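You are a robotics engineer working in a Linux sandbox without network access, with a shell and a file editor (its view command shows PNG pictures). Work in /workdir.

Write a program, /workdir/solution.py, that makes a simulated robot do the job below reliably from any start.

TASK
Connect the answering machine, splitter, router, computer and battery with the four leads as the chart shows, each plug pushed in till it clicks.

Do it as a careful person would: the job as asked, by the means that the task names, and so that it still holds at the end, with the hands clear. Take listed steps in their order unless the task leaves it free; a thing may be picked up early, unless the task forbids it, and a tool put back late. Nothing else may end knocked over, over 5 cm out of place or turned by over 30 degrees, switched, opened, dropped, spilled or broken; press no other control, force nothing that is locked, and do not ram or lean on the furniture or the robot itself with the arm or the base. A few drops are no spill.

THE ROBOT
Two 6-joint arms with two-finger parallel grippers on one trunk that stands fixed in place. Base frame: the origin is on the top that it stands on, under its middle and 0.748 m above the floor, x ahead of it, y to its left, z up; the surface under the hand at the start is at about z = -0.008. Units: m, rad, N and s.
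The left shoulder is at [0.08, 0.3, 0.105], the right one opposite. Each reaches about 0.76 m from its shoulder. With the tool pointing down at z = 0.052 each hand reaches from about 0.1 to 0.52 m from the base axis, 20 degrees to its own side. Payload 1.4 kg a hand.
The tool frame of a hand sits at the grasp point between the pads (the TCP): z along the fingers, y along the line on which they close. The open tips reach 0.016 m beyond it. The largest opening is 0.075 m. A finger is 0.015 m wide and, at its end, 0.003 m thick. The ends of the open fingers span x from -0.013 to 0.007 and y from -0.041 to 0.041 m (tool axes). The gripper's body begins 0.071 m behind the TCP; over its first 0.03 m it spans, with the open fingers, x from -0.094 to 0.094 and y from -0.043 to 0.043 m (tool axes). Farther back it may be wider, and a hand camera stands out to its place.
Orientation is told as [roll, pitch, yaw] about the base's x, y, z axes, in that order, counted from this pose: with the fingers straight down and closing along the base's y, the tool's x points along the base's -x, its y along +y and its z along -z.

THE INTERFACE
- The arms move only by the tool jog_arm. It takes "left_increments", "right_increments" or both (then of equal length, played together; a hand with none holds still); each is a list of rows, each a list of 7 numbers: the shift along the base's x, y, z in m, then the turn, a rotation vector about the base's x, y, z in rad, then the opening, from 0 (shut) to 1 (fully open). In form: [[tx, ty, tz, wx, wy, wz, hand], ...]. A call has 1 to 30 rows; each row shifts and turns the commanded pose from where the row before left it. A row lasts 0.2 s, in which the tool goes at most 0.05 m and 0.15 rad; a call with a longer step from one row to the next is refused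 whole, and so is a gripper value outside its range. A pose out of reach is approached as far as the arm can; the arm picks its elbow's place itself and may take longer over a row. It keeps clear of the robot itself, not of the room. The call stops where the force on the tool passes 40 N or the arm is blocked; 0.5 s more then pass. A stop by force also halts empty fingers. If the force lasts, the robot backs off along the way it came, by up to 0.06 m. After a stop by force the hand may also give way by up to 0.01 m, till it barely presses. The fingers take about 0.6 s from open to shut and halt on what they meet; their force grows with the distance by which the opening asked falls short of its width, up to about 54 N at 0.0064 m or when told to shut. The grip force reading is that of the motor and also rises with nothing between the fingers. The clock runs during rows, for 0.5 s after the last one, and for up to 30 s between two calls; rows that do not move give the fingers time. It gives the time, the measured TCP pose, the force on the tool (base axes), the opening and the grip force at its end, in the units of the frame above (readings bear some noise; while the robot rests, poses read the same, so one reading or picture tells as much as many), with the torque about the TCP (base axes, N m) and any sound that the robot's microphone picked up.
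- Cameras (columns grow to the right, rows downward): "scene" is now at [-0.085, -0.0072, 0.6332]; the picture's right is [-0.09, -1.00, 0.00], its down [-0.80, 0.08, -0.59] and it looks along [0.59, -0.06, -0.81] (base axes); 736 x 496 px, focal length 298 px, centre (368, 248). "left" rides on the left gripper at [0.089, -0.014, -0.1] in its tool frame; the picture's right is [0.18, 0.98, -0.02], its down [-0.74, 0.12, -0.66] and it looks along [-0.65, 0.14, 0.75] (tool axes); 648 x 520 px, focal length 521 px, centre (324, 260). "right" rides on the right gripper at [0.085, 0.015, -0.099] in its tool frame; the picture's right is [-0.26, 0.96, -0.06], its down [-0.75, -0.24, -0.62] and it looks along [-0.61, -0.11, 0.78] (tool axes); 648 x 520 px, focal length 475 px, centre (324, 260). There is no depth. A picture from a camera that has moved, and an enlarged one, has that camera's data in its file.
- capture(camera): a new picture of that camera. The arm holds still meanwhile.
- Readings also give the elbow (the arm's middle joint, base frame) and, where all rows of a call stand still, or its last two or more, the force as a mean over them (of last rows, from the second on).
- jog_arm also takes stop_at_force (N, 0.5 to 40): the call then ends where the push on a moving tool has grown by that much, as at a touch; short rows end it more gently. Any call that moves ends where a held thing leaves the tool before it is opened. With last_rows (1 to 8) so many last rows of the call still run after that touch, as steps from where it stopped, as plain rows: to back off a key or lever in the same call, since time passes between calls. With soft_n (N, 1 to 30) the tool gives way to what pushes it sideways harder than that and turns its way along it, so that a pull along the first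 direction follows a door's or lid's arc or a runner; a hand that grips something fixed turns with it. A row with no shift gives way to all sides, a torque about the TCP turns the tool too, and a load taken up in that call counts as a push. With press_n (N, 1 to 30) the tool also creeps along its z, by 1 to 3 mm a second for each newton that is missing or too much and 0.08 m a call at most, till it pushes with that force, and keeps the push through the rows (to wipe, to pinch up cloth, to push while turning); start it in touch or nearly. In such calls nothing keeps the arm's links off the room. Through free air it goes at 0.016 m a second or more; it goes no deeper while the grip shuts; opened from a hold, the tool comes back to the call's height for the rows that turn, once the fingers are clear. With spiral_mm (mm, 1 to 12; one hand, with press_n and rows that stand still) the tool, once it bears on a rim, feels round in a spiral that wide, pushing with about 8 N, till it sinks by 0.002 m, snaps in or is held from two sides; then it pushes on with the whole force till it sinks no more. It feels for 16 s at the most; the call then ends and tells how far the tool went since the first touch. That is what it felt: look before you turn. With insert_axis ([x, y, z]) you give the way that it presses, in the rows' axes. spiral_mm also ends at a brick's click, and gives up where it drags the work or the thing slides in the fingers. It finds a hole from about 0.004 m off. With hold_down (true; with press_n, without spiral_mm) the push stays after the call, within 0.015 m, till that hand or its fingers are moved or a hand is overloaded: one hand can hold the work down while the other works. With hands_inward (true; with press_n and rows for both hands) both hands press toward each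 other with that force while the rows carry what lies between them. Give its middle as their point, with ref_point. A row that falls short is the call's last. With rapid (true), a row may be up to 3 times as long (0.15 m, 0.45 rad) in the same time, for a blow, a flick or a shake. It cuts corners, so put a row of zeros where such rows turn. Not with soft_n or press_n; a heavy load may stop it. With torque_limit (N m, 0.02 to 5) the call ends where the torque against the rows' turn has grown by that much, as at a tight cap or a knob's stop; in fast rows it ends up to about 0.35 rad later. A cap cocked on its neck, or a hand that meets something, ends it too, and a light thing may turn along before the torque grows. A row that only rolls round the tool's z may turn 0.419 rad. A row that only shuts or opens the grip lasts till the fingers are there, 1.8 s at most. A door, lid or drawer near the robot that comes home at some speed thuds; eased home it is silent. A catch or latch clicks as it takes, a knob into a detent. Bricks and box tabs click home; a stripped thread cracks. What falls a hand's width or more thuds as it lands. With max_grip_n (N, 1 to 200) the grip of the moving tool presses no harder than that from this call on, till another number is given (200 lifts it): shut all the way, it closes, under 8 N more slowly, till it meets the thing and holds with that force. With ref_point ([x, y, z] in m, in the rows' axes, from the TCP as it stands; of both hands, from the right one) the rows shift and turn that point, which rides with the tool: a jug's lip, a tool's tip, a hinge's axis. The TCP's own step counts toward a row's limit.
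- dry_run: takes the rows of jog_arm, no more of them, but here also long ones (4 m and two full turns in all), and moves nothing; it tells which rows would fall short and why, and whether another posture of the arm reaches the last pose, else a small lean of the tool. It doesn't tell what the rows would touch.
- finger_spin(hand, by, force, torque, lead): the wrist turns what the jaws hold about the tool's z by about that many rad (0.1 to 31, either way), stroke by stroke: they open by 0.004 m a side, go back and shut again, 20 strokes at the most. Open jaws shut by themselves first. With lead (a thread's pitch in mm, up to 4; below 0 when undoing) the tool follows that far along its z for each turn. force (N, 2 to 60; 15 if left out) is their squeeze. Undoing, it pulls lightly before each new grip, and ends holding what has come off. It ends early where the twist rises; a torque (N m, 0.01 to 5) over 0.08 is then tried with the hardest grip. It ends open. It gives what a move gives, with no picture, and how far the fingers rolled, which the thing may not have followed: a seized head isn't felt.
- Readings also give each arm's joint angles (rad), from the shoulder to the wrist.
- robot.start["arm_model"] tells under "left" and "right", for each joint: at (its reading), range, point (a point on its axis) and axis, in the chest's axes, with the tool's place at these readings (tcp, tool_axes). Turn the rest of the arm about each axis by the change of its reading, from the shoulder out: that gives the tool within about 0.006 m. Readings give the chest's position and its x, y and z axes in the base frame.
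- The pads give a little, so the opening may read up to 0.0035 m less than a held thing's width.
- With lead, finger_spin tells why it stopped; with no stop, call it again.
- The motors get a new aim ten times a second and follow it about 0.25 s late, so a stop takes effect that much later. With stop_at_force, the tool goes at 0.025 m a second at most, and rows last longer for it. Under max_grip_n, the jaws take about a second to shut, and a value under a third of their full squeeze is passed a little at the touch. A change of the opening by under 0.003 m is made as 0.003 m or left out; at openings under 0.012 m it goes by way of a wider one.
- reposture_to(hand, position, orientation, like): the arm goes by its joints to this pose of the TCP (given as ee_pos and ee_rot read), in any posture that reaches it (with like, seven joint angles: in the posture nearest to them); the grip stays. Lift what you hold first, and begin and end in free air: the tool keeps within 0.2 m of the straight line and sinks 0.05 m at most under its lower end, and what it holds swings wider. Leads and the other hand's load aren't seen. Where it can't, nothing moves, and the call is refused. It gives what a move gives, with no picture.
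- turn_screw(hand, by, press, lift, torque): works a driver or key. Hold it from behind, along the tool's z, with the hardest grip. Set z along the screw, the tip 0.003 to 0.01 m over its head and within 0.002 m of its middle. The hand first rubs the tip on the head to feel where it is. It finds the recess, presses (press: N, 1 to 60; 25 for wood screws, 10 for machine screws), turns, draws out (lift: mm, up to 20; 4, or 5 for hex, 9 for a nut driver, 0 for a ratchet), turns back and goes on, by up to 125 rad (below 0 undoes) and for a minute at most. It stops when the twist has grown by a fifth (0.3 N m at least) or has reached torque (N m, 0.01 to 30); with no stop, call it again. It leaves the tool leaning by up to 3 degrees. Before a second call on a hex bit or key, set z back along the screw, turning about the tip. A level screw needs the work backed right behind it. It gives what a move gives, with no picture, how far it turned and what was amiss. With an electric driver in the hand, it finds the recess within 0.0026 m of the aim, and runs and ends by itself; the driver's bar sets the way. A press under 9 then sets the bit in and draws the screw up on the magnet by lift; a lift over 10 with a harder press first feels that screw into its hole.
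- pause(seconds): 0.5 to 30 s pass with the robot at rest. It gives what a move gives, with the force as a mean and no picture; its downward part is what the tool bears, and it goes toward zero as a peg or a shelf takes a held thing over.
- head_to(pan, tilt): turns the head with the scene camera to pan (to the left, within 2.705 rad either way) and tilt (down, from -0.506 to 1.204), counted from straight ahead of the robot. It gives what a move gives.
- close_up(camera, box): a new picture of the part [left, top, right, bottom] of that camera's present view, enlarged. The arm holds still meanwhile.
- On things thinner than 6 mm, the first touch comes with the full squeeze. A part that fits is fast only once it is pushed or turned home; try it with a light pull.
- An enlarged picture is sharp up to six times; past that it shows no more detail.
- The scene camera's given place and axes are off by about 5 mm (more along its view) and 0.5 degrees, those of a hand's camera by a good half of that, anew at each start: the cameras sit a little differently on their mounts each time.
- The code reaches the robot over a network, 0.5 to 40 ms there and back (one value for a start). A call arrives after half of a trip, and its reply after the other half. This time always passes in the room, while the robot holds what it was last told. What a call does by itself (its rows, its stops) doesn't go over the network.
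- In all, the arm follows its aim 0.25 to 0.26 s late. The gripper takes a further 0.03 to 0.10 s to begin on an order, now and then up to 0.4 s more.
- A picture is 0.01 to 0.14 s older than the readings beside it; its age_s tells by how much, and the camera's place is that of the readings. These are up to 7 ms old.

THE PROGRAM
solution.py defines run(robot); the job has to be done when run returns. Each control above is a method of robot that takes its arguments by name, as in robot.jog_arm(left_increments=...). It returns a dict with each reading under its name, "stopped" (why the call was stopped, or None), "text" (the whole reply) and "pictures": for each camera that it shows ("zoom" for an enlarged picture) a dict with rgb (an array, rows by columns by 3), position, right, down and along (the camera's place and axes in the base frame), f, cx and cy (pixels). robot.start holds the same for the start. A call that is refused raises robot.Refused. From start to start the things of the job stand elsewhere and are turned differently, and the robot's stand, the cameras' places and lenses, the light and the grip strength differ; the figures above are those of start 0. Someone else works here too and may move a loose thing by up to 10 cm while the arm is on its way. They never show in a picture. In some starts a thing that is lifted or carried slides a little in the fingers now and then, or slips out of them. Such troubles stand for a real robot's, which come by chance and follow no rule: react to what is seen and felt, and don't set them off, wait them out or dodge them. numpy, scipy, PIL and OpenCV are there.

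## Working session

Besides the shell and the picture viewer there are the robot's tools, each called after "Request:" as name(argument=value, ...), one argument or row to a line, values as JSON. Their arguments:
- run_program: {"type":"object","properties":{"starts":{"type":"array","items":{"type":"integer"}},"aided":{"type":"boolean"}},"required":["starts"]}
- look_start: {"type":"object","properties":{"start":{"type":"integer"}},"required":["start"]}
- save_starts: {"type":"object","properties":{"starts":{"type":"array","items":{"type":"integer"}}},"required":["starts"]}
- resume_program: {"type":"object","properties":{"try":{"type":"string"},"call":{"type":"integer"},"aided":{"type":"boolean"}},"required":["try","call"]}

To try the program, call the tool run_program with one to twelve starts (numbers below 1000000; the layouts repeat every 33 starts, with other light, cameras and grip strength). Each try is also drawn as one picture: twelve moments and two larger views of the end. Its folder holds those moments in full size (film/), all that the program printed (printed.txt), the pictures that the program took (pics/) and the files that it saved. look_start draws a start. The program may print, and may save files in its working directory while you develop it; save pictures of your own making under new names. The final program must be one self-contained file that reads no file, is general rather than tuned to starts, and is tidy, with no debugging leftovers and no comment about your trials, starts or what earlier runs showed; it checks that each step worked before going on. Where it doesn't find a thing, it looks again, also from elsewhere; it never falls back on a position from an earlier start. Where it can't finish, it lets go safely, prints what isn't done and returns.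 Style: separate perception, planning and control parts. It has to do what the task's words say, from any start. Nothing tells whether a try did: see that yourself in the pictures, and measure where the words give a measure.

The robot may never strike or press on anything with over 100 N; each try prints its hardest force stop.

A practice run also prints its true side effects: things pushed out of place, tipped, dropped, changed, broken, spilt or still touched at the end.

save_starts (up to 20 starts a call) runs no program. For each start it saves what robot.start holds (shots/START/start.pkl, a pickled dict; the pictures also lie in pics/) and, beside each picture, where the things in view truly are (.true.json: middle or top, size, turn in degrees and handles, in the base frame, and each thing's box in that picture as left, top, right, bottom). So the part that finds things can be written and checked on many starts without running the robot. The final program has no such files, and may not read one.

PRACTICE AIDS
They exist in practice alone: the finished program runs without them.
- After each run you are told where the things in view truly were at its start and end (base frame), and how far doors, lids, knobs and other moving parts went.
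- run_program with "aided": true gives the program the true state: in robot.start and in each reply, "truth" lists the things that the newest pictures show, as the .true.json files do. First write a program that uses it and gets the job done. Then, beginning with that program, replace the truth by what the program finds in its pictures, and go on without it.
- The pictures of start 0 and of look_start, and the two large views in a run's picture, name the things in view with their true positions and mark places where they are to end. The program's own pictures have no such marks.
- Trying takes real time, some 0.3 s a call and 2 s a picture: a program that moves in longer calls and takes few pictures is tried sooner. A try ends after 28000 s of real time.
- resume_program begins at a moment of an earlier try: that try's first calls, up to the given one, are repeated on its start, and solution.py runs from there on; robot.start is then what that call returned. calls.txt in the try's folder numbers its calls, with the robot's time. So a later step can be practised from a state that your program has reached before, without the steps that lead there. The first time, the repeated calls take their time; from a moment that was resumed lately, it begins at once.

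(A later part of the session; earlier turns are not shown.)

```bash
cd /workdir && sed -n 520,1050p solution.py
```

```text
        before, middle, after = slope[:, :-2], slope[:, 1:-1], slope[:, 2:]
        peak = (middle >= before) & (middle > after) & (middle > view.faintest)
        worth = peak * np.sqrt(np.abs(middle)) * np.exp(-(steps[1:-1] / reach) ** 2)
        best = np.arange(len(slope)), worth.argmax(axis=1)
        bend = np.maximum(2 * middle[best] - before[best] - after[best], 1e-6)
        between = np.clip(0.25 * (after[best] - before[best]) / bend, -0.25, 0.25)
        return steps[1:-1][best[1]] + between, peak[best]

    def settle(self, offset):
        """Pull the outline onto the picture's edges."""
        information = np.zeros((len(offset), len(offset)))
        for reach in (5, 3, 2, 2):
            outline = self.outline(offset)
            if len(outline.pixels) < 10:
                return Fit(self.pose(offset), offset, information, 0.0, 0, -1.0)
            rate = np.einsum("nik,nk->ni", outline.flow, outline.normals)
            step = np.zeros(len(offset))
            for _ in range(3):
                moved = outline._replace(pixels=outline.pixels + step @ outline.flow)
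                gap, found = self.gaps(moved, reach)
                weight = found / (1 + (gap / (0.35 * reach)) ** 2) * self.spacing / 4
                information = rate.T @ (rate * weight[:, None])
                step += np.linalg.solve(information + np.eye(len(offset)),
                                        rate.T @ (weight * gap) - offset - step)
            offset = offset + step
        support = float(self.agreement(outline, step[None], 1.5).mean())
        return Fit(self.pose(offset), offset, information, support, len(outline.pixels),
                   support - 0.004 * offset @ offset)

    def best(self, tries=3):
        origin = np.zeros(self.spread.shape[1])
        outline = self.outline(origin)
        starts = self.search(outline, tries) if len(outline.pixels) >= 10 else [origin]
        return best_fit(map(self.settle, starts))


# ======================================================================================
# Perception: the panel and the leads, from the head
# ======================================================================================


def panel_swatches():
    """Points on and around the panel with their expected brightness and warmth."""
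    swatches = []
    for device in DEVICES.values():
        warmth = 0.4 if device is DEVICES["splitter"] else 0.0
        for y in device.middle + device.width * np.linspace(-0.42, 0.42, 5):
            places = [(0, y, 0.03)] + [(k * device.depth, y, device.top) for k in (0.05, 0.35, 0.9)]
            swatches += [(*place, device.shade, warmth) for place in places]
    for y in np.linspace(*BOARD[1], 26)[1:-1]:
        swatches += [(-0.013, y, BOARD[2][1], np.nan, 1.0), (-0.04, y, 0.0, np.nan, -1.0)]
    return np.hsplit(np.array(swatches), (3, 4))


def correlation(rows, pattern):
    rows, pattern = rows - rows.mean(axis=1, keepdims=True), pattern - pattern.mean()
    return rows @ unit(pattern) / np.sqrt((rows ** 2).sum(axis=1) + 9 * len(pattern))


def guess_panel(view):
    """The panel's rough pose in the base frame, from its pattern of light and dark boxes."""
    points, shade, warmth = panel_swatches()
    boxes = ~np.isnan(shade[:, 0])
    to_camera = inverse(view.stated)
    ys = np.arange(-0.6, 0.6, 0.012)
    sideways = np.outer(ys, to_camera[:3, 1])
    found = []
    for x, yaw in grid(np.arange(0.25, 0.65, 0.008), np.arange(-60, 61, 2) * DEG):
        turned = transform(to_camera @ frame((x, 0, 0), (0, 0, yaw)), points)
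        seen = view.sample(view.channels, view.project(turned + sideways[:, None]))
        worth = (correlation(seen[:, boxes, 0], shade[boxes, 0])
                 + correlation(seen[..., 1], warmth[:, 0]))
        found.append((worth.max(), frame((x, ys[worth.argmax()], 0), (0, 0, yaw))))
    return max(found, key=lambda pair: pair[0])[1]


def find_head(view, guess):
    """The head camera's pose in the panel frame, near a guess; or None."""
    panel = inverse(guess)
    fit = Matcher(view, PANEL, panel, twists(panel, 0.008, (0.01, 0.01, 0.02))).best()
    return inverse(fit.pose) if fit.support > 0.45 else None


# The neutral leads: their range of brightness, and that brightness plus the contrast of a plug's
# body to its nose.
BRIGHTNESS = {"white": (-0.45, np.inf), "grey": (-1.03, -0.32), "black": (-np.inf, -1.03)}
LIGHTNESS = {"white": 0.05, "grey": -1.08, "black": -2.2}
NEUTRAL_HUE = np.array([-0.07, -0.01])
YELLOW_WARMTH = 0.6
# The qualities of a sighting from which it may be a plug, and from which it surely is one.
POSSIBLE, SURE = 1.05, 1.2
Plug = namedtuple("Plug", "lead pose quality survey")


def tones_of(rgb):
    """Logarithmic brightness, warmth and greenness."""
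    return np.log(rgb + 8) @ np.float32([[1 / 3, 1 / 3, 1 / 3], [1, 0, -1], [-0.5, 1, -0.5]]).T


def top_faces(kind):
    """Points on top of a plug's body and of its nose."""
    return (grid(np.linspace(-0.024, -0.002, 9), (-0.004, 0, 0.004), [PLUG_HEIGHT / 2]),
            grid(np.linspace(0.004, kind.length - MM, 4), np.linspace(-0.3, 0.3, 3) * kind.nose[0],
                 [kind.nose[1] / 2]))


def off_colour(lead, body, nose, light):
    """By how much another lead suits the tones of a plug's body and nose better than this one."""
    if lead == "yellow" or body[1] > YELLOW_WARMTH:
        return float((lead == "yellow") != (body[1] > YELLOW_WARMTH))
    misses = {name: abs(2 * body[0] - nose[0] - light - value) for name, value in LIGHTNESS.items()}
    return misses[lead] - min(misses.values())


def has_colour(plug, view, pose):
    """Whether the plug at a pose in a hand's picture has the colour of the one that is wanted."""
    def tone(points):
        pixels = view.project(transform(pose, points))
        return np.median(tones_of(view.sample(view.rgb, pixels[None])[0]), axis=0)

    body, nose = map(tone, top_faces(CHART[plug.lead][0].kind))
    table = tone(grid(np.linspace(-0.04, 0, 9), (-0.03, -0.02, 0.02, 0.03), [-PLUG_HEIGHT / 2]))
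    return off_colour(plug.lead, body, nose, table[0] - plug.survey.table_tone[0]) < 0.45


class Survey:
    """The table, redrawn from the head's pictures as if it looked straight down."""

    def __init__(self, views, head, extent, pixel, covers=()):
        """`covers` holds the corners of convex bodies that stand in the way."""
        (near, far), (right, left) = extent
        self.eye, self.pixel = head[:3, 3], pixel
        size = int((left - right) / pixel), int((far - near) / pixel)
        self.view = View(np.zeros((*size[::-1], 3), np.float32), self.eye[2] / pixel,
                         np.array([left - self.eye[1], far - self.eye[0]]) / pixel,
                         frame(self.eye, -np.eye(3)[[1, 0, 2]]))
        self.to_camera = inverse(self.view.stated)
        unbend = head[:3, :3].T @ self.view.stated[:3, :3] @ np.linalg.inv(self.view.lens)
        for view in views:
            cv2.warpPerspective(view.rgb, view.lens @ unbend, size, self.view.rgb,
                                cv2.INTER_LINEAR | cv2.WARP_INVERSE_MAP, cv2.BORDER_TRANSPARENT)
        in_sight = np.uint8(self.view.rgb.any(axis=2))
        for corners in covers:
            self.paint(in_sight, corners, 0)
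        self.in_sight = in_sight > 0

    def pixels(self, points):
        return self.view.project(transform(self.to_camera, points))

    def places(self, pixels, height):
        """The points at a height that show at some pixels."""
        return transform(self.view.stated, self.view.rays(pixels) * (self.eye[2] - height))

    def at(self, image, points):
        pixels = np.clip(np.rint(self.pixels(points)), 0, self.view.size - 1).astype(int)
        return image[pixels[..., 1], pixels[..., 0]]

    def paint(self, image, corners, value):
        outline = np.int32(np.clip(self.pixels(corners), -2e4, 2e4).round())
        cv2.fillConvexPoly(image, cv2.convexHull(outline), value)

    def showing(self, corners):
        image = np.zeros(self.in_sight.shape, np.uint8)
        self.paint(image, corners, 1)
        return image > 0

    def wider_than(self, mask, width):
        disc = cv2.getStructuringElement(cv2.MORPH_ELLIPSE, [int(width / self.pixel) | 1] * 2)
        return cv2.morphologyEx(np.uint8(mask), cv2.MORPH_OPEN, disc) > 0

    @cached_property
    def tones(self):
        """The picture's tones against those of the router's white top."""
        tones = tones_of(cv2.GaussianBlur(self.view.rgb, (0, 0), 1.0))
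        router = DEVICES["router"]
        top = grid((0.008, 0.045), router.middle + np.linspace(-0.06, 0.06, 30), [router.top])
        white = self.at(tones, top)
        return tones - np.median(white[white[:, 0] >= np.percentile(white[:, 0], 60)], axis=0)

    @cached_property
    def table_tone(self):
        front = grid(np.linspace(-0.2, -0.04, 12), np.linspace(-0.35, 0.35, 40), [0])
        return np.median(self.at(self.tones, front[self.at(self.in_sight, front)]), axis=0)

    @cached_property
    def bare(self):
        """Where the table itself shows."""
        hue = self.table_tone[1:] - NEUTRAL_HUE
        return self.in_sight & ((self.tones[..., 1:] - NEUTRAL_HUE) @ hue > 0.45 * hue @ hue)

    def table(self):
        """The space over the table's top."""
        alike = np.linalg.norm(self.tones[..., 1:] - self.table_tone[1:], axis=2) < 0.13
        parts, _ = ndimage.label(self.wider_than(alike & self.in_sight, 0.02))
        front = grid(np.linspace(-0.3, 0.1, 20), np.linspace(-0.5, 0.5, 50), [0])
        top = np.isin(parts, self.at(parts, front)) & (parts > 0)
        rim = self.places(cv2.convexHull(cv2.findNonZero(np.uint8(top)))[:, 0], 0.0)
        return Solid(np.r_[rim - (0, 0, 1), rim + (0, 0, 1)])

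    @cached_property
    def light(self):
        """How much brighter than usual the table is around each place."""
        window, bare = [int(0.09 / self.pixel)] * 2, np.float32(self.bare)
        return (cv2.blur(bare * (self.tones[..., 0] - self.table_tone[0]), window)
                / (cv2.blur(bare, window) + 0.1))

    @cached_property
    def colours(self):
        """Where each lead's colour shows."""
        brightness, warmth = self.tones[..., 0] - self.light, self.tones[..., 1]
        neutral = self.in_sight & ~self.bare & (warmth < 0.25)
        colours = {lead: neutral & (low < brightness) & (brightness < high)
                   for lead, (low, high) in BRIGHTNESS.items()}
        board = self.showing(box(*BOARD).corners - (0.002, 0, 0))
        ledge = self.at(warmth, grid([-0.015], np.linspace(*BOARD[1], 100), [BOARD[2][1]]))
        return colours | {"yellow": self.in_sight & (warmth > np.where(
            board, np.median(ledge) + 0.2, YELLOW_WARMTH))}

    @cached_property
    def clutter(self):
        """Where something other than the table shows."""
        return self.wider_than(~self.bare, 0.003)

    @cached_property
    def board_edge(self):
        """Where a plug's nose takes on the colour of the board that it lies against."""
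        return self.showing(grid(BOARD[0][0] + np.array([-0.003, 0.002]), *BOARD[1:]))

    def likeness(self, lead, pose, shifts):
        """How much the colours look like a plug at a pose, for each of some shifts."""
        kind, shape, colours = CHART[lead][0].kind, PLUGS[lead], self.colours
        eye = transform(inverse(pose), self.eye)
        near = grid(np.arange(-0.034, 0.024, 0.003), np.arange(-0.018, 0.019, 0.003), [0])
        rim = near[shape.hides(eye, near, 4.5 * MM) & ~shape.hides(eye, near, 1.5 * MM)]
        top, nose = top_faces(kind)
        boot = grid(np.linspace(-0.040, -0.029, 6), [0], [0.002])

        def share(image, points):
            return self.at(image, transform(pose, points) + shifts[:, None]).mean(axis=1)

        tip = (share(colours["white"], nose) + (kind is not PHONE) * share(colours["grey"], nose)
               + 0.8 * (pose[0, 0] > 0.3) * share(self.board_edge, nose))
        in_board = transform(pose, (kind.length, 0, 0))[0] + shifts[:, 0] > BOARD[0][0] + 0.004
        return (0.35 * share(colours[lead], top) + 0.15 * share(colours[lead], boot)
                + (0.2 - 0.06 * in_board) * np.minimum(tip, 1)
                + 0.3 * (1 - 1.5 * share(colours[lead], rim)))

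    def guesses(self, lead):
        """Poses at which the lead's colour has a plug's form, with their likeness."""
        free = np.uint8(self.colours[lead] & ~self.wider_than(self.colours[lead], 0.035))
        for device in DEVICES.values():
            self.paint(free, device_box(device).corners, 0)
        blobs, _ = ndimage.label(cv2.GaussianBlur(np.float32(free), (0, 0), 0.003 / self.pixel)
                                 > 0.78)
        for label, window in enumerate(ndimage.find_objects(blobs), 1):
            pixels = 2 * np.argwhere(blobs[window][::2, ::2] == label) + [w.start for w in window]
            if not 4 < len(pixels) < 1500:
                continue
            middles = self.places(pixels[:, ::-1], PLUG_HEIGHT)
            poses = [frame(middles[0], (0, 0, yaw)) @ frame((PLUG_LENGTH / 2, 0, -PLUG_HEIGHT / 2))
                     for yaw in np.arange(0, 360, 12) * DEG]
            worth = np.array([self.likeness(lead, pose, middles - middles[0]) for pose in poses])
            while worth.max() > 0.6:
                turn, place = np.unravel_index(worth.argmax(), worth.shape)
                yield frame(middles[place] - middles[0]) @ poses[turn], worth.max()
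                worth[:, np.linalg.norm(middles - middles[place], axis=1) < 0.014] = 0

    def refine(self, lead, pose, shifts, turns):
        guess = self.to_camera @ pose
        view = self.view.around(self.pixels(pose[:3, 3]), int(0.055 / self.pixel))
        fit = Matcher(view, PLUGS[lead], guess, twists(guess @ PLUG_MIDDLE, shifts, turns),
                      [(PANEL, self.to_camera, 0)], spacing=1.5).best()
        return self.view.stated @ fit.pose, fit.support

    def on_board(self, lead, pose):
        """A plug that seems to reach into the board lies on it, that much nearer to the head."""
        ends = transform(pose, [(CHART[lead][0].kind.length, 0, 0), (-PLUG_LENGTH, 0, 0)])
        rise = np.clip((ends[:, 0].max() - BOARD[0][0] - 0.003) * 0.6, 0, BOARD[2][1] + MM)
        ray = self.eye - pose[:3, 3]
        return frame(ray * rise / ray[2]) @ pose

    def loose_plugs(self, lead):
        for guess, likeness in sorted(self.guesses(lead), key=lambda pair: -pair[1])[:5]:
            pose, support = self.refine(lead, guess, (1.5 * MM, 1.5 * MM, 0.3 * MM),
                                        (0.1, 0.03, 0.1))
            body, nose = (np.median(self.at(self.tones, transform(pose, face)), axis=0)
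                          for face in top_faces(CHART[lead][0].kind))
            doubt = off_colour(lead, body, nose, self.at(self.light, pose[:3, 3]))
            yield Plug(lead, self.on_board(lead, pose),
                       likeness + support / 2 - min(doubt / 2, 0.2), self)

    def stretches(self, lead):
        """Poses along a lead's cord where it lies alone on the open table."""
        own = self.colours[lead] & ~self.wider_than(self.clutter, 0.012)
        if lead == "grey":
            # The shaded flank of a white cord looks grey, too.
            own &= ~ndimage.binary_dilation(self.colours["white"] & ~own, iterations=3)
        along = np.linspace(-0.01, 0.01, 7)
        cord = grid(along, (-0.7 * MM, 0, 0.7 * MM), [0])
        sides = grid(along, (-0.014, -0.011, -0.008, -0.005, 0.005, 0.008, 0.011, 0.014), [0])
        places = self.places(np.argwhere(own)[::2, ::-1], 2 * MM)
        places = places[places[:, 0] < -0.06]
        turns = [frame(turn=(0, 0, yaw)) for yaw in np.arange(0, 180, 6) * DEG]
        worth = np.array([self.at(own, transform(turn, cord) + places[:, None]).mean(axis=1)
                          * self.at(self.bare, transform(turn, sides) + places[:, None]).all(axis=1)
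                          for turn in turns])
        while worth.max(initial=0) > 0.9:
            turn, place = np.unravel_index(worth.argmax(), worth.shape)
            yield frame(places[place]) @ turns[turn]
            worth[:, np.linalg.norm(places - places[place], axis=1) < 0.012] = 0

    def hidden_plug(self, lead, socket):
        """A plug at the place where a cord, followed from before a socket, runs out of sight."""
        places = [stretch[:3, 3] for stretch in self.stretches(lead)]
        trail = [np.array([x, socket.y, 0]) for x in (0.0, -0.06)]
        while places:
            gaps = np.linalg.norm(places - trail[-1], axis=1)
            if gaps.min() > 0.14 and len(trail) > 2:
                break
            trail.append(places.pop(gaps.argmin()))
        x, y, _ = trail[-1] + 0.04 * unit(trail[-1] - trail[-2])
        return Plug(lead, lying(x, y, 0.0) @ inverse(PLUG_MIDDLE), 0.0, self)

    def would_show(self, plug):
        """Whether the place of a plug is in sight."""
        outline = grid(np.linspace(-0.04, 0.015, 6), (-0.01, 0.01), [0])
        return self.at(self.in_sight, transform(plug, outline)).all()

    def plug_in(self, lead, socket):
        """The plug that sticks in a socket, or None if the hole shows."""
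        view, home = self.view.around(self.pixels(mouth(socket)[:3, 3]), 60), mouth(socket)
        hole = Matcher(view, Shape([], hole_loops(socket)), self.to_camera,
                       twists(self.to_camera @ home, 0.3 * MM, 0.001), spacing=1.0)
        pose, support = self.refine(lead, home @ frame((-3 * MM, 0, 0)),
                                    (3 * MM, 0.3 * MM, 0.2 * MM), (0.01, 0.02, 0.02))
        if hole.settle(np.zeros(6)).support > max(0.55, support + 0.3):
            return None
        return Plug(lead, pose if support > 0.62 else home, 1.5, self)


def odd_poses(plug):
    """Tilted and raised poses that look much the same from the head, each with its spread."""
    flat = level(plug.pose)
    ray = unit(plug.survey.eye - flat[:3, 3])
    across = unit(np.cross(ray, flat[:3, 0]))
    rolls = range(-30, 31, 30) if CHART[plug.lead][0].kind.round else range(-60, 91, 30)
    for roll, pitch in grid(rolls, (-0.3, 0, 0.3, 0.6)):
        middle = stepped(flat @ PLUG_MIDDLE, np.r_[0.006 * ray, pitch * across])
        guess = tilted(middle @ inverse(PLUG_MIDDLE), roll * DEG, tilt(middle)[1])
        yield guess, np.c_[twists(guess @ PLUG_MIDDLE, 0.003, (0.2, 0.12, 0.1)),
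                           [*0.008 * ray, 0, 0, 0]]


def distinct(plugs):
    """The likeliest plugs, no two of them in one place."""
    kept = []
    for plug in sorted(plugs, key=lambda plug: -plug.quality):
        if plug.quality > POSSIBLE and all(apart(plug.pose, other.pose) > 0.013 for other in kept):
            kept.append(plug)
    return kept


# ======================================================================================
# Planning: the arms' reach
# ======================================================================================

HANDS = {"left": 1, "right": -1}
JOINTS = [0, 1, 3, 4, 5, 6]
FINGERS_DOWN = np.diag([-1.0, 1.0, -1.0])
FULL_OPENING = 0.075
STIFFNESS = np.array([80.0, 80.0, 80.0, 10.0, 10.0, 10.0])


def tool_pose(place, lean=0.0, yaw=0.0, roll=0.0):
    """The tool at a place, its fingers swung forward from straight down by `lean`."""
    return frame(place, Rotation.from_euler("xyz", (roll, -lean, yaw)).as_matrix() @ FINGERS_DOWN)


def attitude(tool):
    """The lean, yaw and roll of a tool's pose."""
    roll, pitch, yaw = Rotation.from_matrix(tool[:3, :3] @ FINGERS_DOWN).as_euler("xyz")
    return np.array([-pitch, yaw, roll])


class Chain:
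    """An arm's kinematics, from the model that the robot gives of itself."""

    def __init__(self, start, hand):
        model = start["arm_model"][hand]
        chest = frame(start["chest position"], np.transpose(start["chest axes"]))
        self.rest = np.array(model["at"])[JOINTS]
        self.low, self.high = np.array(model["range"])[JOINTS].T
        self.points = transform(chest, np.array(model["point"])[JOINTS])
        self.axes = unit(np.array(model["axis"])[JOINTS] @ chest[:3, :3].T)
        turn = Rotation.from_matrix(np.transpose(model["tool_axes"])).as_matrix()
        self.tool = chest @ frame(model["tcp"], turn)

    def forward(self, angles):
        """The tool's pose, and a point on each joint's axis with that axis."""
        motion, points, axes = np.eye(4), [], []
        for point, axis, angle in zip(self.points, self.axes, angles - self.rest):
            points.append(transform(motion, point))
            axes.append(motion[:3, :3] @ axis)
            turn = cv2.Rodrigues(axis * angle)[0]
            motion = motion @ frame(point - turn @ point, turn)
        return motion @ self.tool, np.array(points), np.array(axes)

    def solve(self, pose, angles=None, margin=0.0):
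        """Joint angles, a margin inside their ranges, that put the tool at a pose; or None."""
        if angles is None:
            offset = pose[:3, 3] - self.points[0]
            swing = np.arctan2(offset[1], offset[0])
            angles = self.rest.copy()
            angles[0] = swing * np.sign(self.axes[0, 2])
            angles[5] = wrap(heading(pose) + np.pi - swing) * np.sign(self.axes[5, 2])
        weights = np.array([1, 1, 1, 0.2, 0.2, 0.2])
        for _ in range(20):
            tool, points, axes = self.forward(angles)
            miss = difference(pose, tool) * weights
            if np.linalg.norm(miss) < 0.02 * MM:
                return angles
            rate = np.c_[np.cross(axes, tool[:3, 3] - points), axes] * weights
            step = np.linalg.solve(rate @ rate.T + 1e-5 * np.eye(6), rate @ miss)
            angles = np.clip(angles + step * min(1, 0.5 / np.abs(step).max()),
                             self.low + margin, self.high - margin)
        return None

    def straining(self, angles, point, force):
        """Where to aim the tool for the springy joints to push with a force at a point of it."""
        tool, points, axes = self.forward(angles)
        torques = np.cross(axes, transform(tool, point) - points) @ force
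        return self.forward(angles + torques / STIFFNESS)[0]

    def bodies(self, angles):
        """The corners of convex bodies that hold the arm."""
        tool, (foot, shoulder, elbow, wrist, knuckle, _), axes = self.forward(angles)
        forearm = elbow + 0.06 * unit(np.cross(wrist - elbow, axes[2]))
        palm, tip, camera = transform(tool, [(-0.044, 0, -0.09), (0, 0, 0), (0.095, 0, -0.11)])
        limbs = [(foot, shoulder, 0.05), (shoulder, elbow, 0.045), (elbow, forearm, 0.068),
                 (forearm, wrist, 0.05), (wrist, knuckle, 0.06), (knuckle, palm, 0.075),
                 (palm, tip, 0.04), (palm, camera, 0.035)]
        return [np.r_[a + radius * BALL, b + radius * BALL] for a, b, radius in limbs]


class Calibration:
    """A Kalman filter on where a hand truly is, for what its motors read.

    Its state: offsets of the six joints, a shift of the arm's foot, a shift of the tool, and a
    twist of slack that is forgotten as the hand moves on.
    """

    SIZES = np.r_[np.array([1.2, 1.2, 1.0, 3.0, 3.0, 3.0]) * DEG, [8 * MM] * 3, [2 * MM] * 3,
                  [0.8 * MM] * 3, [0.45 * DEG] * 3]
    SLACK = np.arange(18) >= 12

    def __init__(self, chain):
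        self.chain = chain
        self.state = np.zeros(len(self.SIZES))
        self.covariance = np.diag(self.SIZES ** 2)
        # The joints' offsets turn the hand far more than they shift it.
        rate = self.rate(chain.rest)[:3]
        shared = self.covariance @ rate.T
        self.covariance -= shared @ np.linalg.solve(rate @ shared + 1e-4 * np.eye(3), shared.T)

    def error(self, angles, state=None):
        """The true tool's pose in the frame of the tool as read."""
        state = self.state if state is None else state
        true = frame(state[6:9]) @ self.chain.forward(angles + state[:6])[0]
        return inverse(self.chain.forward(angles)[0]) @ true @ frame(state[9:12] + state[12:15],
                                                                     state[15:])

    def rate(self, angles):
        back = inverse(self.error(angles))
        return np.transpose([difference(back @ self.error(angles, self.state + step), np.eye(4))
                             for step in 1e-5 * np.eye(len(self.state))]) / 1e-5

    def spread(self, angles):
        """Twists in the tool's frame, one standard deviation long, by which it may be off."""
        rate = self.rate(angles)
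        return np.linalg.cholesky(rate @ self.covariance @ rate.T)

    def moved(self, step):
        kept = 0.93 * np.exp(-np.linalg.norm(step[:3]) / 0.08 - np.linalg.norm(step[3:]) / 0.6)
        keep = np.where(self.SLACK, kept, 1.0)
        self.state = self.state * keep
        self.covariance = (self.covariance * np.outer(keep, keep)
                           + np.diag((1 - keep ** 2) * self.SIZES ** 2))

    def observe(self, angles, offset, information):
        """Take in that the tool was seen at an offset, in units of its spread."""
        gain = np.linalg.solve(self.spread(angles), self.rate(angles) @ self.covariance).T
        self.state = self.state + gain @ offset
        learnt = np.eye(6) - np.linalg.inv(np.eye(6) + information)
        self.covariance = self.covariance - gain @ learnt @ gain.T


# ======================================================================================
# Planning: grips, routes and the order of work
# ======================================================================================

JAW_GAP = 0.021
OPEN_HAND = gripper_shape(JAW_GAP)
LOW_ROUTE, HIGH_ROUTE = 0.08, 0.13
SOCKET_APPROACH = 0.012
FINGER_ENDS = grid((-0.008, 0.007), (-JAW_GAP / 2, JAW_GAP / 2), [0.016])
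TUG = 0.07
MOST_DRY_RUNS = 60
Step = namedtuple("Step", "arm plug socket grip")
Tug = namedtuple("Tug", "arm start end")


def grip_pose(lean, behind, yaw=0.0, roll=0.0):
    """The tool in a plug's frame: fingertips level with its underside, behind its shoulder."""
    tool = frame(turn=(roll, 0, 0)) @ tool_pose((0, 0, 0), lean, yaw)
    tips = transform(tool, FINGER_ENDS)
    x, y, z = tips.mean(axis=0)
    rise = -PLUG_HEIGHT / 2 - tips[:, 2].min()
    return frame((-behind - x, -y - (z + rise) * np.tan(roll), rise)) @ tool


# Only a hand that leans forward keeps off the devices at a socket.  With the other grips a plug
# is first laid where it can be taken like that.
PLUGGING_GRIPS = [grip_pose(0.5, 0.0165), grip_pose(0.42, 0.020), grip_pose(0.6, 0.0145)]
SHIFTING_GRIPS = ([grip_pose(lean, 0.014, yaw)
                   for lean, yaw in grid((0.25, 0.0, 0.5, -0.25, -0.5), (0.0, np.pi))]
                  + [grip_pose(lean, 0.014, yaw, roll)
                     for lean, yaw, roll in grid((0.3, 0.0), (0.0, np.pi), (-0.35, 0.35))]
                  + [grip_pose(0.72, 0.02)])
CORD_GRIPS = [grip_pose(0.0, 0.0, yaw) for yaw in (0.0, np.pi)]
```

```bash
cd /workdir && sed -n 1050,1560p solution.py
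```

```text
def hand_points():
    """Points on the edges of the gripper and its camera, in the tool frame."""
    parts = OPEN_HAND.solids[:-1] + [
        box((-0.094, 0.007), (-0.05, 0.05), (-0.11, -0.06)),
        box((0.075, 0.11), (-0.03, 0.03), (-0.125, -0.09))]
    ends = np.concatenate([solid.corners[solid.ends] for solid in parts])
    return np.linspace(ends[:, 0], ends[:, 1], 12).reshape(-1, 3)


HAND_POINTS = hand_points()


def room_for_hand(tool):
    """The hand's distance from the panel."""
    points = transform(tool, HAND_POINTS)
    near = points[(points[:, 0] > BOARD[0][0] - 0.03) & (points[:, 2] < 0.12)]
    return PANEL.clearance(near).min(initial=0.03)


def palm_height(tool):
    """How far the hand's body and camera are above the leads on the table."""
    return transform(tool, HAND_POINTS[HAND_POINTS[:, 2] < -0.05])[:, 2].min() - 0.02


def hand_fits(tool, margin=0.0):
    return palm_height(tool) > 0 and room_for_hand(tool) > margin


def above(tool, floor):
    """The tool raised, if need be, till its fingertips are clear of a floor."""
    return raised(tool, max(0.0, floor - transform(tool, FINGER_ENDS)[:, 2].min()))


def eased(tool, margin):
    """The tool, raised a little if its fingertips would meet the board's top; or None."""
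    over_board = transform(tool, FINGER_ENDS)[:, 2].min() > 0.006
    for rise in (0.0, 2 * MM, 4 * MM) if over_board else (0.0,):
        if hand_fits(raised(tool, rise), margin):
            return raised(tool, rise)
    return None


def grasp_on(arm, lead, plug, grip):
    """The tool's pose to take a plug, following its tilt as far as there is room; or None."""
    roll, pitch = tilt(plug)
    if abs(roll) > 60 * DEG:
        roll -= np.sign(roll) * np.pi / 2
    floor = min(transform(plug, solid.corners)[:, 2].min() for solid in PLUGS[lead].solids)
    for share in (1.0, 0.5, 0.0):
        aimed_at = tilted(plug, share * np.clip(roll, -0.42, 0.42), share * pitch)
        tool = eased(above(aimed_at @ grip, floor), -MM)
        if tool is not None and (share == 0 or arm.reaches(tool)):
            return tool
    return None


def sweep(start, goal, foot):
    """Poses from a start to a goal that keep off the arm's foot and don't wind up its wrist."""
    ends = np.array([start[:3, 3], goal[:3, 3]])
    places = np.linspace(*ends, 9)
    outward = places[:, :2] - foot[:2]
    radii = np.linalg.norm(outward, axis=1)
    radii = np.maximum(radii, np.minimum(np.linspace(radii[0], radii[-1], 9), 0.24))
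    places[:, :2] = foot[:2] + unit(outward) * radii[:, None]
    swings = np.arctan2(outward[:, 1], outward[:, 0])
    attitudes = np.array([attitude(start), attitude(goal)])
    attitudes[:, 1] = wrap(attitudes[:, 1] - swings[[0, -1]])
    return [tool_pose(place, lean, yaw + swing, roll)
            for place, swing, (lean, yaw, roll) in zip(places, swings, np.linspace(*attitudes, 9))]


def route(start, goal, foot):
    """Poses that lead up, across and down to a goal."""
    for height in (LOW_ROUTE, HIGH_ROUTE):
        ends = [raised(pose, max(0.0, height - pose[2, 3])) for pose in (start, goal)]
        across = sweep(*ends, foot)
        if min(map(room_for_hand, across)) > 0.012:
            break
    return across + [goal]


def lookout(grasp):
    """The pose over a grasp from which the hand's camera sees the whole plug."""
    lean, yaw, _ = attitude(grasp)
    pose = tool_pose(grasp[:3, 3] + (0, 0, 0.045), min(lean, 0.3), yaw)
    return pose if room_for_hand(pose) > 0.008 else raised(grasp, 0.035)


def facing(socket, gap):
    """A plug with its tip that far before a socket."""
    return mouth(socket) @ frame((-socket.kind.length - gap, 0, 0))


def tail(plug):
    return transform(plug, (-PLUG_LENGTH - BOOT_LENGTH - 0.02, 0, 0))


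def suits(hold, socket, margin):
    """Whether a hand that holds a plug like that faces the socket and has room there."""
    home = mouth(socket) @ inverse(hold)
    lean, yaw, _ = attitude(home)
    return lean > 0.35 and abs(yaw) < 0.5 and hand_fits(home, margin)


def can_plug(arm, hold, socket, via=()):
    """Whether an arm gets a plug, held like that, home in a socket."""
    home, before = mouth(socket) @ inverse(hold), facing(socket, SOCKET_APPROACH) @ inverse(hold)
    return (suits(hold, socket, -1.5 * MM) and arm.reaches(home) and arm.reaches(before)
            and arm.can_visit(*via, before))


def pair_up(plugs, sockets):
    """Give a lead's loose plugs its free sockets, so that its ends don't cross."""
    nearest = [(plug, min(sockets, key=lambda socket: apart(plug.pose, mouth(socket))))
               for plug in plugs]
    half_in = [(plug, socket) for plug, socket in nearest if apart(plug.pose, mouth(socket)) < 0.02]
    if half_in or len(plugs) < 2:
        return half_in or nearest
    leftward = (plugs[0].pose + plugs[1].pose)[:3, 1] + (0, 1, 0)
    return list(zip(sorted(plugs, key=lambda plug: leftward @ tail(plug.pose)),
                    sorted(sockets, key=lambda socket: socket.y)))


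def leads_at(plug, points):
    """At which of some points around a plug a lead shows."""
    survey, places = plug.survey, transform(plug.pose, points)
    own = PLUGS[plug.lead].hides(transform(inverse(plug.pose), survey.eye), points, 2 * MM)
    on_table = (places[:, 0] < BOARD[0][0] - 0.007) & (places[:, 2] < PLUG_HEIGHT)
    return survey.at(survey.clutter, places) & ~own & on_table


def crowding(plug):
    """How much lies where the fingers come down beside a plug."""
    sides = (-0.014, -0.012, -0.01, 0.01, 0.012, 0.014)
    return leads_at(plug, grid(np.linspace(-0.028, -0.002, 14), sides, [0])).mean()


def is_covered(plug):
    """Whether a lead may run across a plug's front."""
    return leads_at(plug, np.c_[circle(72) * (0.026, 0.017), np.zeros(72)]).sum() > 2


def snags(tool, plugged):
    """How far the hand would reach into the plugs that are home, and their leads' stiff ends."""
    points = grid(np.arange(-0.05, 0, 0.004), [socket.y for socket in plugged], [SOCKET_HEIGHT])
    local = transform(inverse(tool), points.reshape(-1, 3))
    return 0.008 - OPEN_HAND.clearance(local).min(initial=0.008)


def harm(plug, socket, other):
    """How much a plug's lead, once it is in a socket, buries or drags another plug."""
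    x, y, _ = (other.pose @ PLUG_MIDDLE)[:3, 3]
    ys = [end.y for end in CHART[plug.lead]]
    under_arch = 2 * np.exp(-((y - socket.y) / 0.045) ** 2) * np.clip((x + 0.13) / 0.06, 0, 1)
    if other.lead == plug.lead:
        return under_arch + 2 * np.linalg.norm(tail(other.pose) - tail(mouth(socket)))
    in_loop = x > -0.18 and min(ys) - 0.03 < y < max(ys) + 0.03
    return under_arch + in_loop * (0.3 + 0.5 * np.exp(-((x + 0.125) / 0.03) ** 2))


def drawbacks(pairs):
    """What speaks against going on with each plug, if the others follow in their best order."""
    harms = [[harm(plug, socket, other) for other, _ in pairs] for plug, socket in pairs]

    @cache
    def total(first, waiting):
        rest = waiting - {first}
        return sum(harms[first][k] for k in rest) + min((total(k, rest) for k in rest), default=0)

    return [total(k, frozenset(range(len(pairs)))) + 6 * crowding(plug) - 4 * hangs(plug.pose)
            + 4 * max(0.0, 1.35 - plug.quality)
            + 0.3 * sum(other.lead == plug.lead for other, _ in pairs)
            for k, (plug, _) in enumerate(pairs)]


def cheapest_first(options):
    """The choices out of some pairs of cost and choice."""
    return [choice for _, choice in sorted(options, key=lambda option: option[0])]


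def tries_at(plug, steps):
    """Those of some steps that found a plug where it still lies."""
    return [step for step in steps if apart(step.plug.pose, plug.pose) < 0.012]


def is_stuck(plug, steps):
    return not hangs(plug.pose) and len(tries_at(plug, steps)) >= (2 if plug.quality > SURE else 1)


def next_step(arms, plugs, free, earlier):
    """The best plug, socket, hand and grip to go on with; or None."""
    pairs = [pair for lead, sockets in CHART.items()
             for pair in pair_up([plug for plug in plugs if plug.lead == lead],
                                 [socket for socket in sockets if socket in free])]
    options = []
    for (plug, socket), drawback in zip(pairs, drawbacks(pairs)):
        failed = tries_at(plug, earlier)
        for arm, (rank, grip) in itertools.product(
                arms, enumerate(PLUGGING_GRIPS + SHIFTING_GRIPS)):
            direct = rank < len(PLUGGING_GRIPS)
            again = sum(2 + (step.arm is arm) * (0.2 + (step.grip is grip)) for step in failed)
            cost = (drawback + again + 0.03 * rank + 0.8 * (not direct)
                    + 200 * snags(level(plug.pose) @ grip, set(SOCKETS) - free)
                    + 0.5 * np.linalg.norm(mouth(socket)[:3, 3] - arm.foot))
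            options.append((cost, (direct, Step(arm, plug, socket, grip))))
    for direct, step in cheapest_first(options):
        arm, grasp = step.arm, eased(level(step.plug.pose) @ step.grip, MM)
        if grasp is not None and arm.reaches(grasp) and arm.reaches(lookout(grasp)):
            via = lookout(grasp), grasp
            if (can_plug(arm, inverse(step.grip), step.socket, via) if direct
                    else arm.can_visit(*via)):
                return step
    return None


def stays_slack(lead, plugged, start, end, reach):
    """Whether a point of a lead may go from a start to an end without pulling at a socket."""
    anchors = [tail(mouth(socket)) for socket in CHART[lead] if socket in plugged]
    return all(np.linalg.norm(end - anchor) < max(reach, np.linalg.norm(start - anchor))
               for anchor in anchors)


def resting_place(step, hold, way):
    """The tool's pose to lay a held plug down, as nearly before its socket as may be; or None.

    A plug that is held on its side is tipped over, to the left or right as `way` says, so far
    that it settles upright.
    """
    arm, survey, was = step.arm, step.plug.survey, step.plug.pose
    roll, pitch = tilt(step.grip @ hold)
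    hold = inverse(step.grip) @ tilted(step.grip @ hold, way * 58 * DEG * (abs(roll) > 45 * DEG),
                                       pitch)
    others = survey.clutter & ~ndimage.binary_dilation(survey.colours[step.plug.lead], iterations=3)
    plot = grid(np.linspace(-0.045, 0.015, 13), np.linspace(-0.018, 0.018, 10), [-0.003])
    ideal = lying(-0.052, step.socket.y, 0.0)
    options = []
    for x, y, yaw in grid(np.arange(-0.045, -0.3, -0.015), np.arange(-0.3, 0.31, 0.015),
                          np.arange(-120, 121, 20) * DEG):
        plug = lying(x, step.socket.y + y, yaw)
        if stays_slack(step.plug.lead, arm.plugged, tail(was), tail(plug), 0.23):
            options.append((apart(plug, ideal) + 0.4 * apart(plug, was) + 0.1 * abs(yaw)
                            + survey.at(others, transform(plug, plot)).mean(), plug))
    tools = (above(plug @ inverse(hold), 0.0) for plug in cheapest_first(options))
    tools = (raised(tool, max(0.0, -palm_height(tool)) + MM) for tool in tools)
    tools = (tool for tool in tools if arm.reaches(tool) and hand_fits(tool, 0.003))
    return next(filter(arm.can_visit, itertools.islice(tools, MOST_DRY_RUNS)), None)


def next_tug(arms, plug, plugged):
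    """Where to pinch a plug's cord and drag it, to draw the plug into the open; or None."""
    place = (plug.pose @ PLUG_MIDDLE)[:3, 3]
    options = []
    for stretch, way in itertools.product(plug.survey.stretches(plug.lead), TUG * circle()):
        start, end = stretch[:3, 3], stretch[:3, 3] + (*way, 0)
        near, far = np.linalg.norm(start - place), np.linalg.norm(end - place)
        if (-0.25 < end[0] < -0.1 and far - near > TUG / 3
                and stays_slack(plug.lead, plugged, start, end, 0.12)):
            for arm, grip in itertools.product(arms, CORD_GRIPS):
                pinch = lying(*start[:2], heading(stretch)) @ grip
                options.append((1.3 * near - far, Tug(arm, pinch, frame((*way, 0)) @ pinch)))
    tugs = (tug for tug in cheapest_first(options)
            if all(hand_fits(tool, 0.003) and not snags(tool, plugged) and tug.arm.reaches(tool)
                   for tool in (tug.start, tug.end)))
    return next((tug for tug in itertools.islice(tugs, MOST_DRY_RUNS)
                 if tug.arm.can_visit(tug.start, tug.end)), None)


def stand_by(arm, swing, radius, table):
    """The hand raised and swung outward, but not beyond the table's top or the devices."""
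    def place(angle, reach):
        return transform(frame(arm.foot * (1, 1, 0), (0, 0, angle)), (reach, 0, HIGH_ROUTE))

    angle = ahead = heading(arm.base)
    for farther in ahead + arm.side * np.linspace(0, swing, 12):
        if swing > 0 and table.clearance(place(farther, radius + 0.08)) > 0.02:
            break
        angle = farther
    while radius > 0.26 and place(angle, radius)[0] > 0.03:
        radius -= 0.01
    return tool_pose(place(angle, radius), 0.3, angle)


# ======================================================================================
# Control: one arm with its camera
# ======================================================================================


class Setback(Exception):
    """A step did not work; the job takes stock and tries again."""


class Link:
    """The robot, with its newest readings and a count of the clicks that it has heard."""

    def __init__(self, robot):
        self.robot = robot
        self.readings = robot.start
        self.clicks = 0

    def call(self, control, **arguments):
        try:
            reply = getattr(self.robot, control)(**arguments)
        except self.robot.Refused as refusal:
            raise Setback(f"{control} was refused: {refusal}") from refusal
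        self.clicks += any(word in str(reply.get("heard")) for word in ("snap", "click"))
        return reply

    def act(self, control, **arguments):
        self.readings = self.call(control, **arguments)
        return self.readings

    def look(self, camera):
        return View.of(self.call("capture", camera=camera)["pictures"][camera])

    def look_closely(self, camera, whole, middle, zoom):
        """An enlarged picture around a pixel of the camera's whole view."""
        half = whole.size / zoom / 2
        middle = np.clip(middle, half, whole.size - half)
        window = [int(round(side)) for side in np.r_[middle - half, middle + half]]
        return View.of(self.call("close_up", camera=camera, box=window)["pictures"]["zoom"])


class Arm:
    """Moves a hand to true poses in the panel frame, and learns its errors from the panel."""

    def __init__(self, link, hand, base, plugged):
        self.link, self.hand, self.side = link, hand, HANDS[hand]
        self.base, self.plugged = base, plugged
        self.chain = Chain(link.robot.start, hand)
        self.foot = transform(base, self.chain.points[0])
        self.calibration = Calibration(self.chain)
        self.calibrated = False
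        self.asked_opening = min(self.read("opening"), FULL_OPENING)
        self.whole_view = link.look(hand)
        self.tool_in_camera = inverse(self.whole_view.stated) @ self.pose_read

    def read(self, name):
        return self.link.readings[f"{self.hand}_{name}"]

    @property
    def angles(self):
        return np.array(self.read("joint angles"))[JOINTS]

    @property
    def pose_read(self):
        roll, pitch, yaw = self.read("ee_rot")
        return tool_pose(self.read("ee_pos"), -pitch, yaw, roll)

    @property
    def pose(self):
        return self.base @ self.pose_read @ self.calibration.error(self.angles)

    @property
    def to_camera(self):
        return self.tool_in_camera @ inverse(self.pose)

    def reading_for(self, goal):
        """What the motors will read with the hand truly at a goal."""
        reading = inverse(self.base) @ goal @ inverse(self.calibration.error(self.angles))
        for _ in range(2):
            angles = self.chain.solve(reading)
            if angles is None:
                break
            reading = inverse(self.base) @ goal @ inverse(self.calibration.error(angles))
        return reading

    def reaches(self, goal):
        """Whether a pose is well within the joints' ranges, with the camera off the foot."""
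        camera = goal @ inverse(self.tool_in_camera)
        outward = goal[:3, 3] - self.foot
        if (np.linalg.norm(camera[:3, 3] - self.foot) < 0.088
                or abs(wrap(attitude(goal)[1] - np.arctan2(outward[1], outward[0]))) > 2.3):
            return False
        return self.chain.solve(self.reading_for(goal), margin=4 * DEG) is not None

    def rows(self, steps):
        return {f"{self.hand}_increments":
                [[*map(float, step), self.asked_opening / FULL_OPENING] for step in steps]}

    def outward(self, pose, distance):
        """A pose that much farther from the arm's foot."""
        return frame(distance * unit((pose[:3, 3] - self.foot) * (1, 1, 0))) @ pose

    def can_visit(self, *goals):
        """Ask the robot whether it gets to some poses in turn, with room to spare at its foot."""
        poses = [self.pose]
        for goal in goals:
            poses += route(poses[-1], self.outward(goal, -0.008), self.foot)[:-1:2]
            poses += [self.outward(goal, -0.008), goal]
        readings = [self.pose_read, *map(self.reading_for, poses[1:])]
        steps = map(difference, readings[1:], readings)
        return "fall short" not in self.link.call("dry_run", **self.rows(steps))["text"]

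    def jog(self, steps):
        before = self.pose_read
        reply = self.link.act("jog_arm", **self.rows(steps))
        self.calibration.moved(difference(self.pose_read, before))
        return reply

    def follow(self, steps):
        """Take any number of steps of any length; tells whether the arm got through them."""
        steps = [part for step in steps for part in divided(step, 0.048, 0.14)]
        for first in range(0, len(steps), 30):
            reply = self.jog(steps[first:first + 30])
            if reply["stopped"] or "out of reach" in reply["text"]:
                return False
        return True

    def check_free(self):
        if reason := self.link.readings["stopped"]:
            raise Setback(f"the {self.hand} arm was stopped: {reason}")

    def move(self, *goals, speed=0.05):
        """Go through some poses in straight lines; tells whether all of them were in reach."""
        steps, at = [], self.pose_read
        for reading in map(self.reading_for, goals):
            steps += divided(difference(reading, at), 0.2 * speed, 0.13)
            at = reading
        arrived = self.follow(steps)
        self.check_free()
        return arrived

    def travel(self, goal, speed=0.15):
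        """Go up, across and down to a goal; an arm that is in its own way edges outward first."""
        for _ in range(3):
            there = np.linalg.norm(difference(goal, self.pose) * (1, 1, 1, 0.2, 0.2, 0.2)) < 0.008
            if there or self.move(*route(self.pose, goal, self.foot), speed=speed):
                return
            folded = np.linalg.norm(self.pose[:3, 3] - self.foot) < 0.35
            self.move(self.outward(self.pose, 0.015 if folded else -0.015))
        raise Setback(f"the {self.hand} arm finds no way")

    def settle(self, goal, tolerance, tries=6):
        """Work off what friction leaves between the hand and a goal; stop if it is held back."""
        reading, start, asked = self.reading_for(goal), self.pose_read, np.zeros(6)
        for _ in range(tries):
            miss = difference(reading, self.pose_read)
            if (np.all(np.abs(self.base[:3, :3] @ miss[:3]) < tolerance)
                    and np.linalg.norm(miss[3:]) < 0.8 * DEG):
                return
            count = len(divided(miss, 0.006, 0.06))
            step = miss * (0.8 if count == 1 else 1.0)
            self.jog([step / count] * count + [np.zeros(6)])
            self.check_free()
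            asked += step
            strain = asked - difference(self.pose_read, start)
            if np.linalg.norm(strain[:3]) > 0.007:
                self.jog([-strain / (count + 1)] * count)
                return

    def grip(self, opening):
        self.asked_opening = opening
        self.jog([np.zeros(6)] * 2)

    def bodies(self):
        """The corners of convex bodies that hold the arm and the plate that it stands on."""
        plate = (self.chain.points[0] + grid((-0.09, 0.048), (-0.117, 0.117), [0])) * (1, 1, 0)
        limbs = [transform(self.base, limb) for limb in self.chain.bodies(self.angles)]
        return limbs + [transform(self.base, plate) * (1, 1, 0) + (0, 0, 0.004)]

    def fingers(self, margin=1.2 * MM):
        """The gripper, as something that covers part of the hand's pictures."""
        return gripper_shape(self.read("opening")), self.tool_in_camera, margin

    def find_fingers(self):
        """Measure how the camera sits on the hand, from the fingers' outline."""
        view = self.link.look(self.hand)
        guess = inverse(view.stated) @ self.pose_read
        roots = Shape([box((-0.1, 0.02), (-0.1, 0.1), (-0.12, -0.045))]), guess, 0
        fit = Matcher(view, gripper_shape(self.read("opening")), guess,
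                      twists(np.eye(4), 3 * MM, 0.25 * DEG), [roots]).best()
        if fit.support > 0.6:
            self.tool_in_camera = fit.pose
        return fit.support > 0.6

    def fit_panel(self, spread, covers):
        plugs = plugs_in(self.plugged), self.to_camera, 1.5 * MM
        return Matcher(self.link.look(self.hand), PANEL, self.to_camera, spread,
                       [self.fingers(), plugs, *covers]).best()

    def find_panel(self, covers=()):
        """Correct the calibration by where the panel shows; tells whether it did."""
        fit = self.fit_panel(-twists(self.tool_in_camera) @ self.calibration.spread(self.angles),
                             covers)
        found = fit.support > 0.45 and fit.count > 100
        if found:
            self.calibration.observe(self.angles, fit.offset, fit.information / 10)
        return found

    def look_at(self, plug, zoom):
        """An enlarged picture of a plug's place, which is given in the tool frame."""
        middle = self.whole_view.project((self.tool_in_camera @ plug @ PLUG_MIDDLE)[:3, 3])
        return self.link.look_closely(self.hand, self.whole_view, middle, zoom)

    def fit_plug(self, view, lead, guess, spread):
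        """Fit a plug near a guess; guess, spread and the fit's pose are in the tool frame."""
        fit = Matcher(view, PLUGS[lead], self.tool_in_camera @ guess,
                      twists(self.tool_in_camera) @ spread,
                      [self.fingers(0.3 * MM), (PANEL, self.to_camera, 0)]).best()
        return fit._replace(pose=inverse(self.tool_in_camera) @ fit.pose)


# ======================================================================================
# Control: taking a plug and pushing it home
# ======================================================================================

FIRST_PUSH, PUSHES = 9, (13, 17, 21, 25, 29)
ENTERED, SEATED = 1.7 * MM, 4.5 * MM
AIM = np.array([0, 0, 0.5 * MM])
HOVER = 0.016
```

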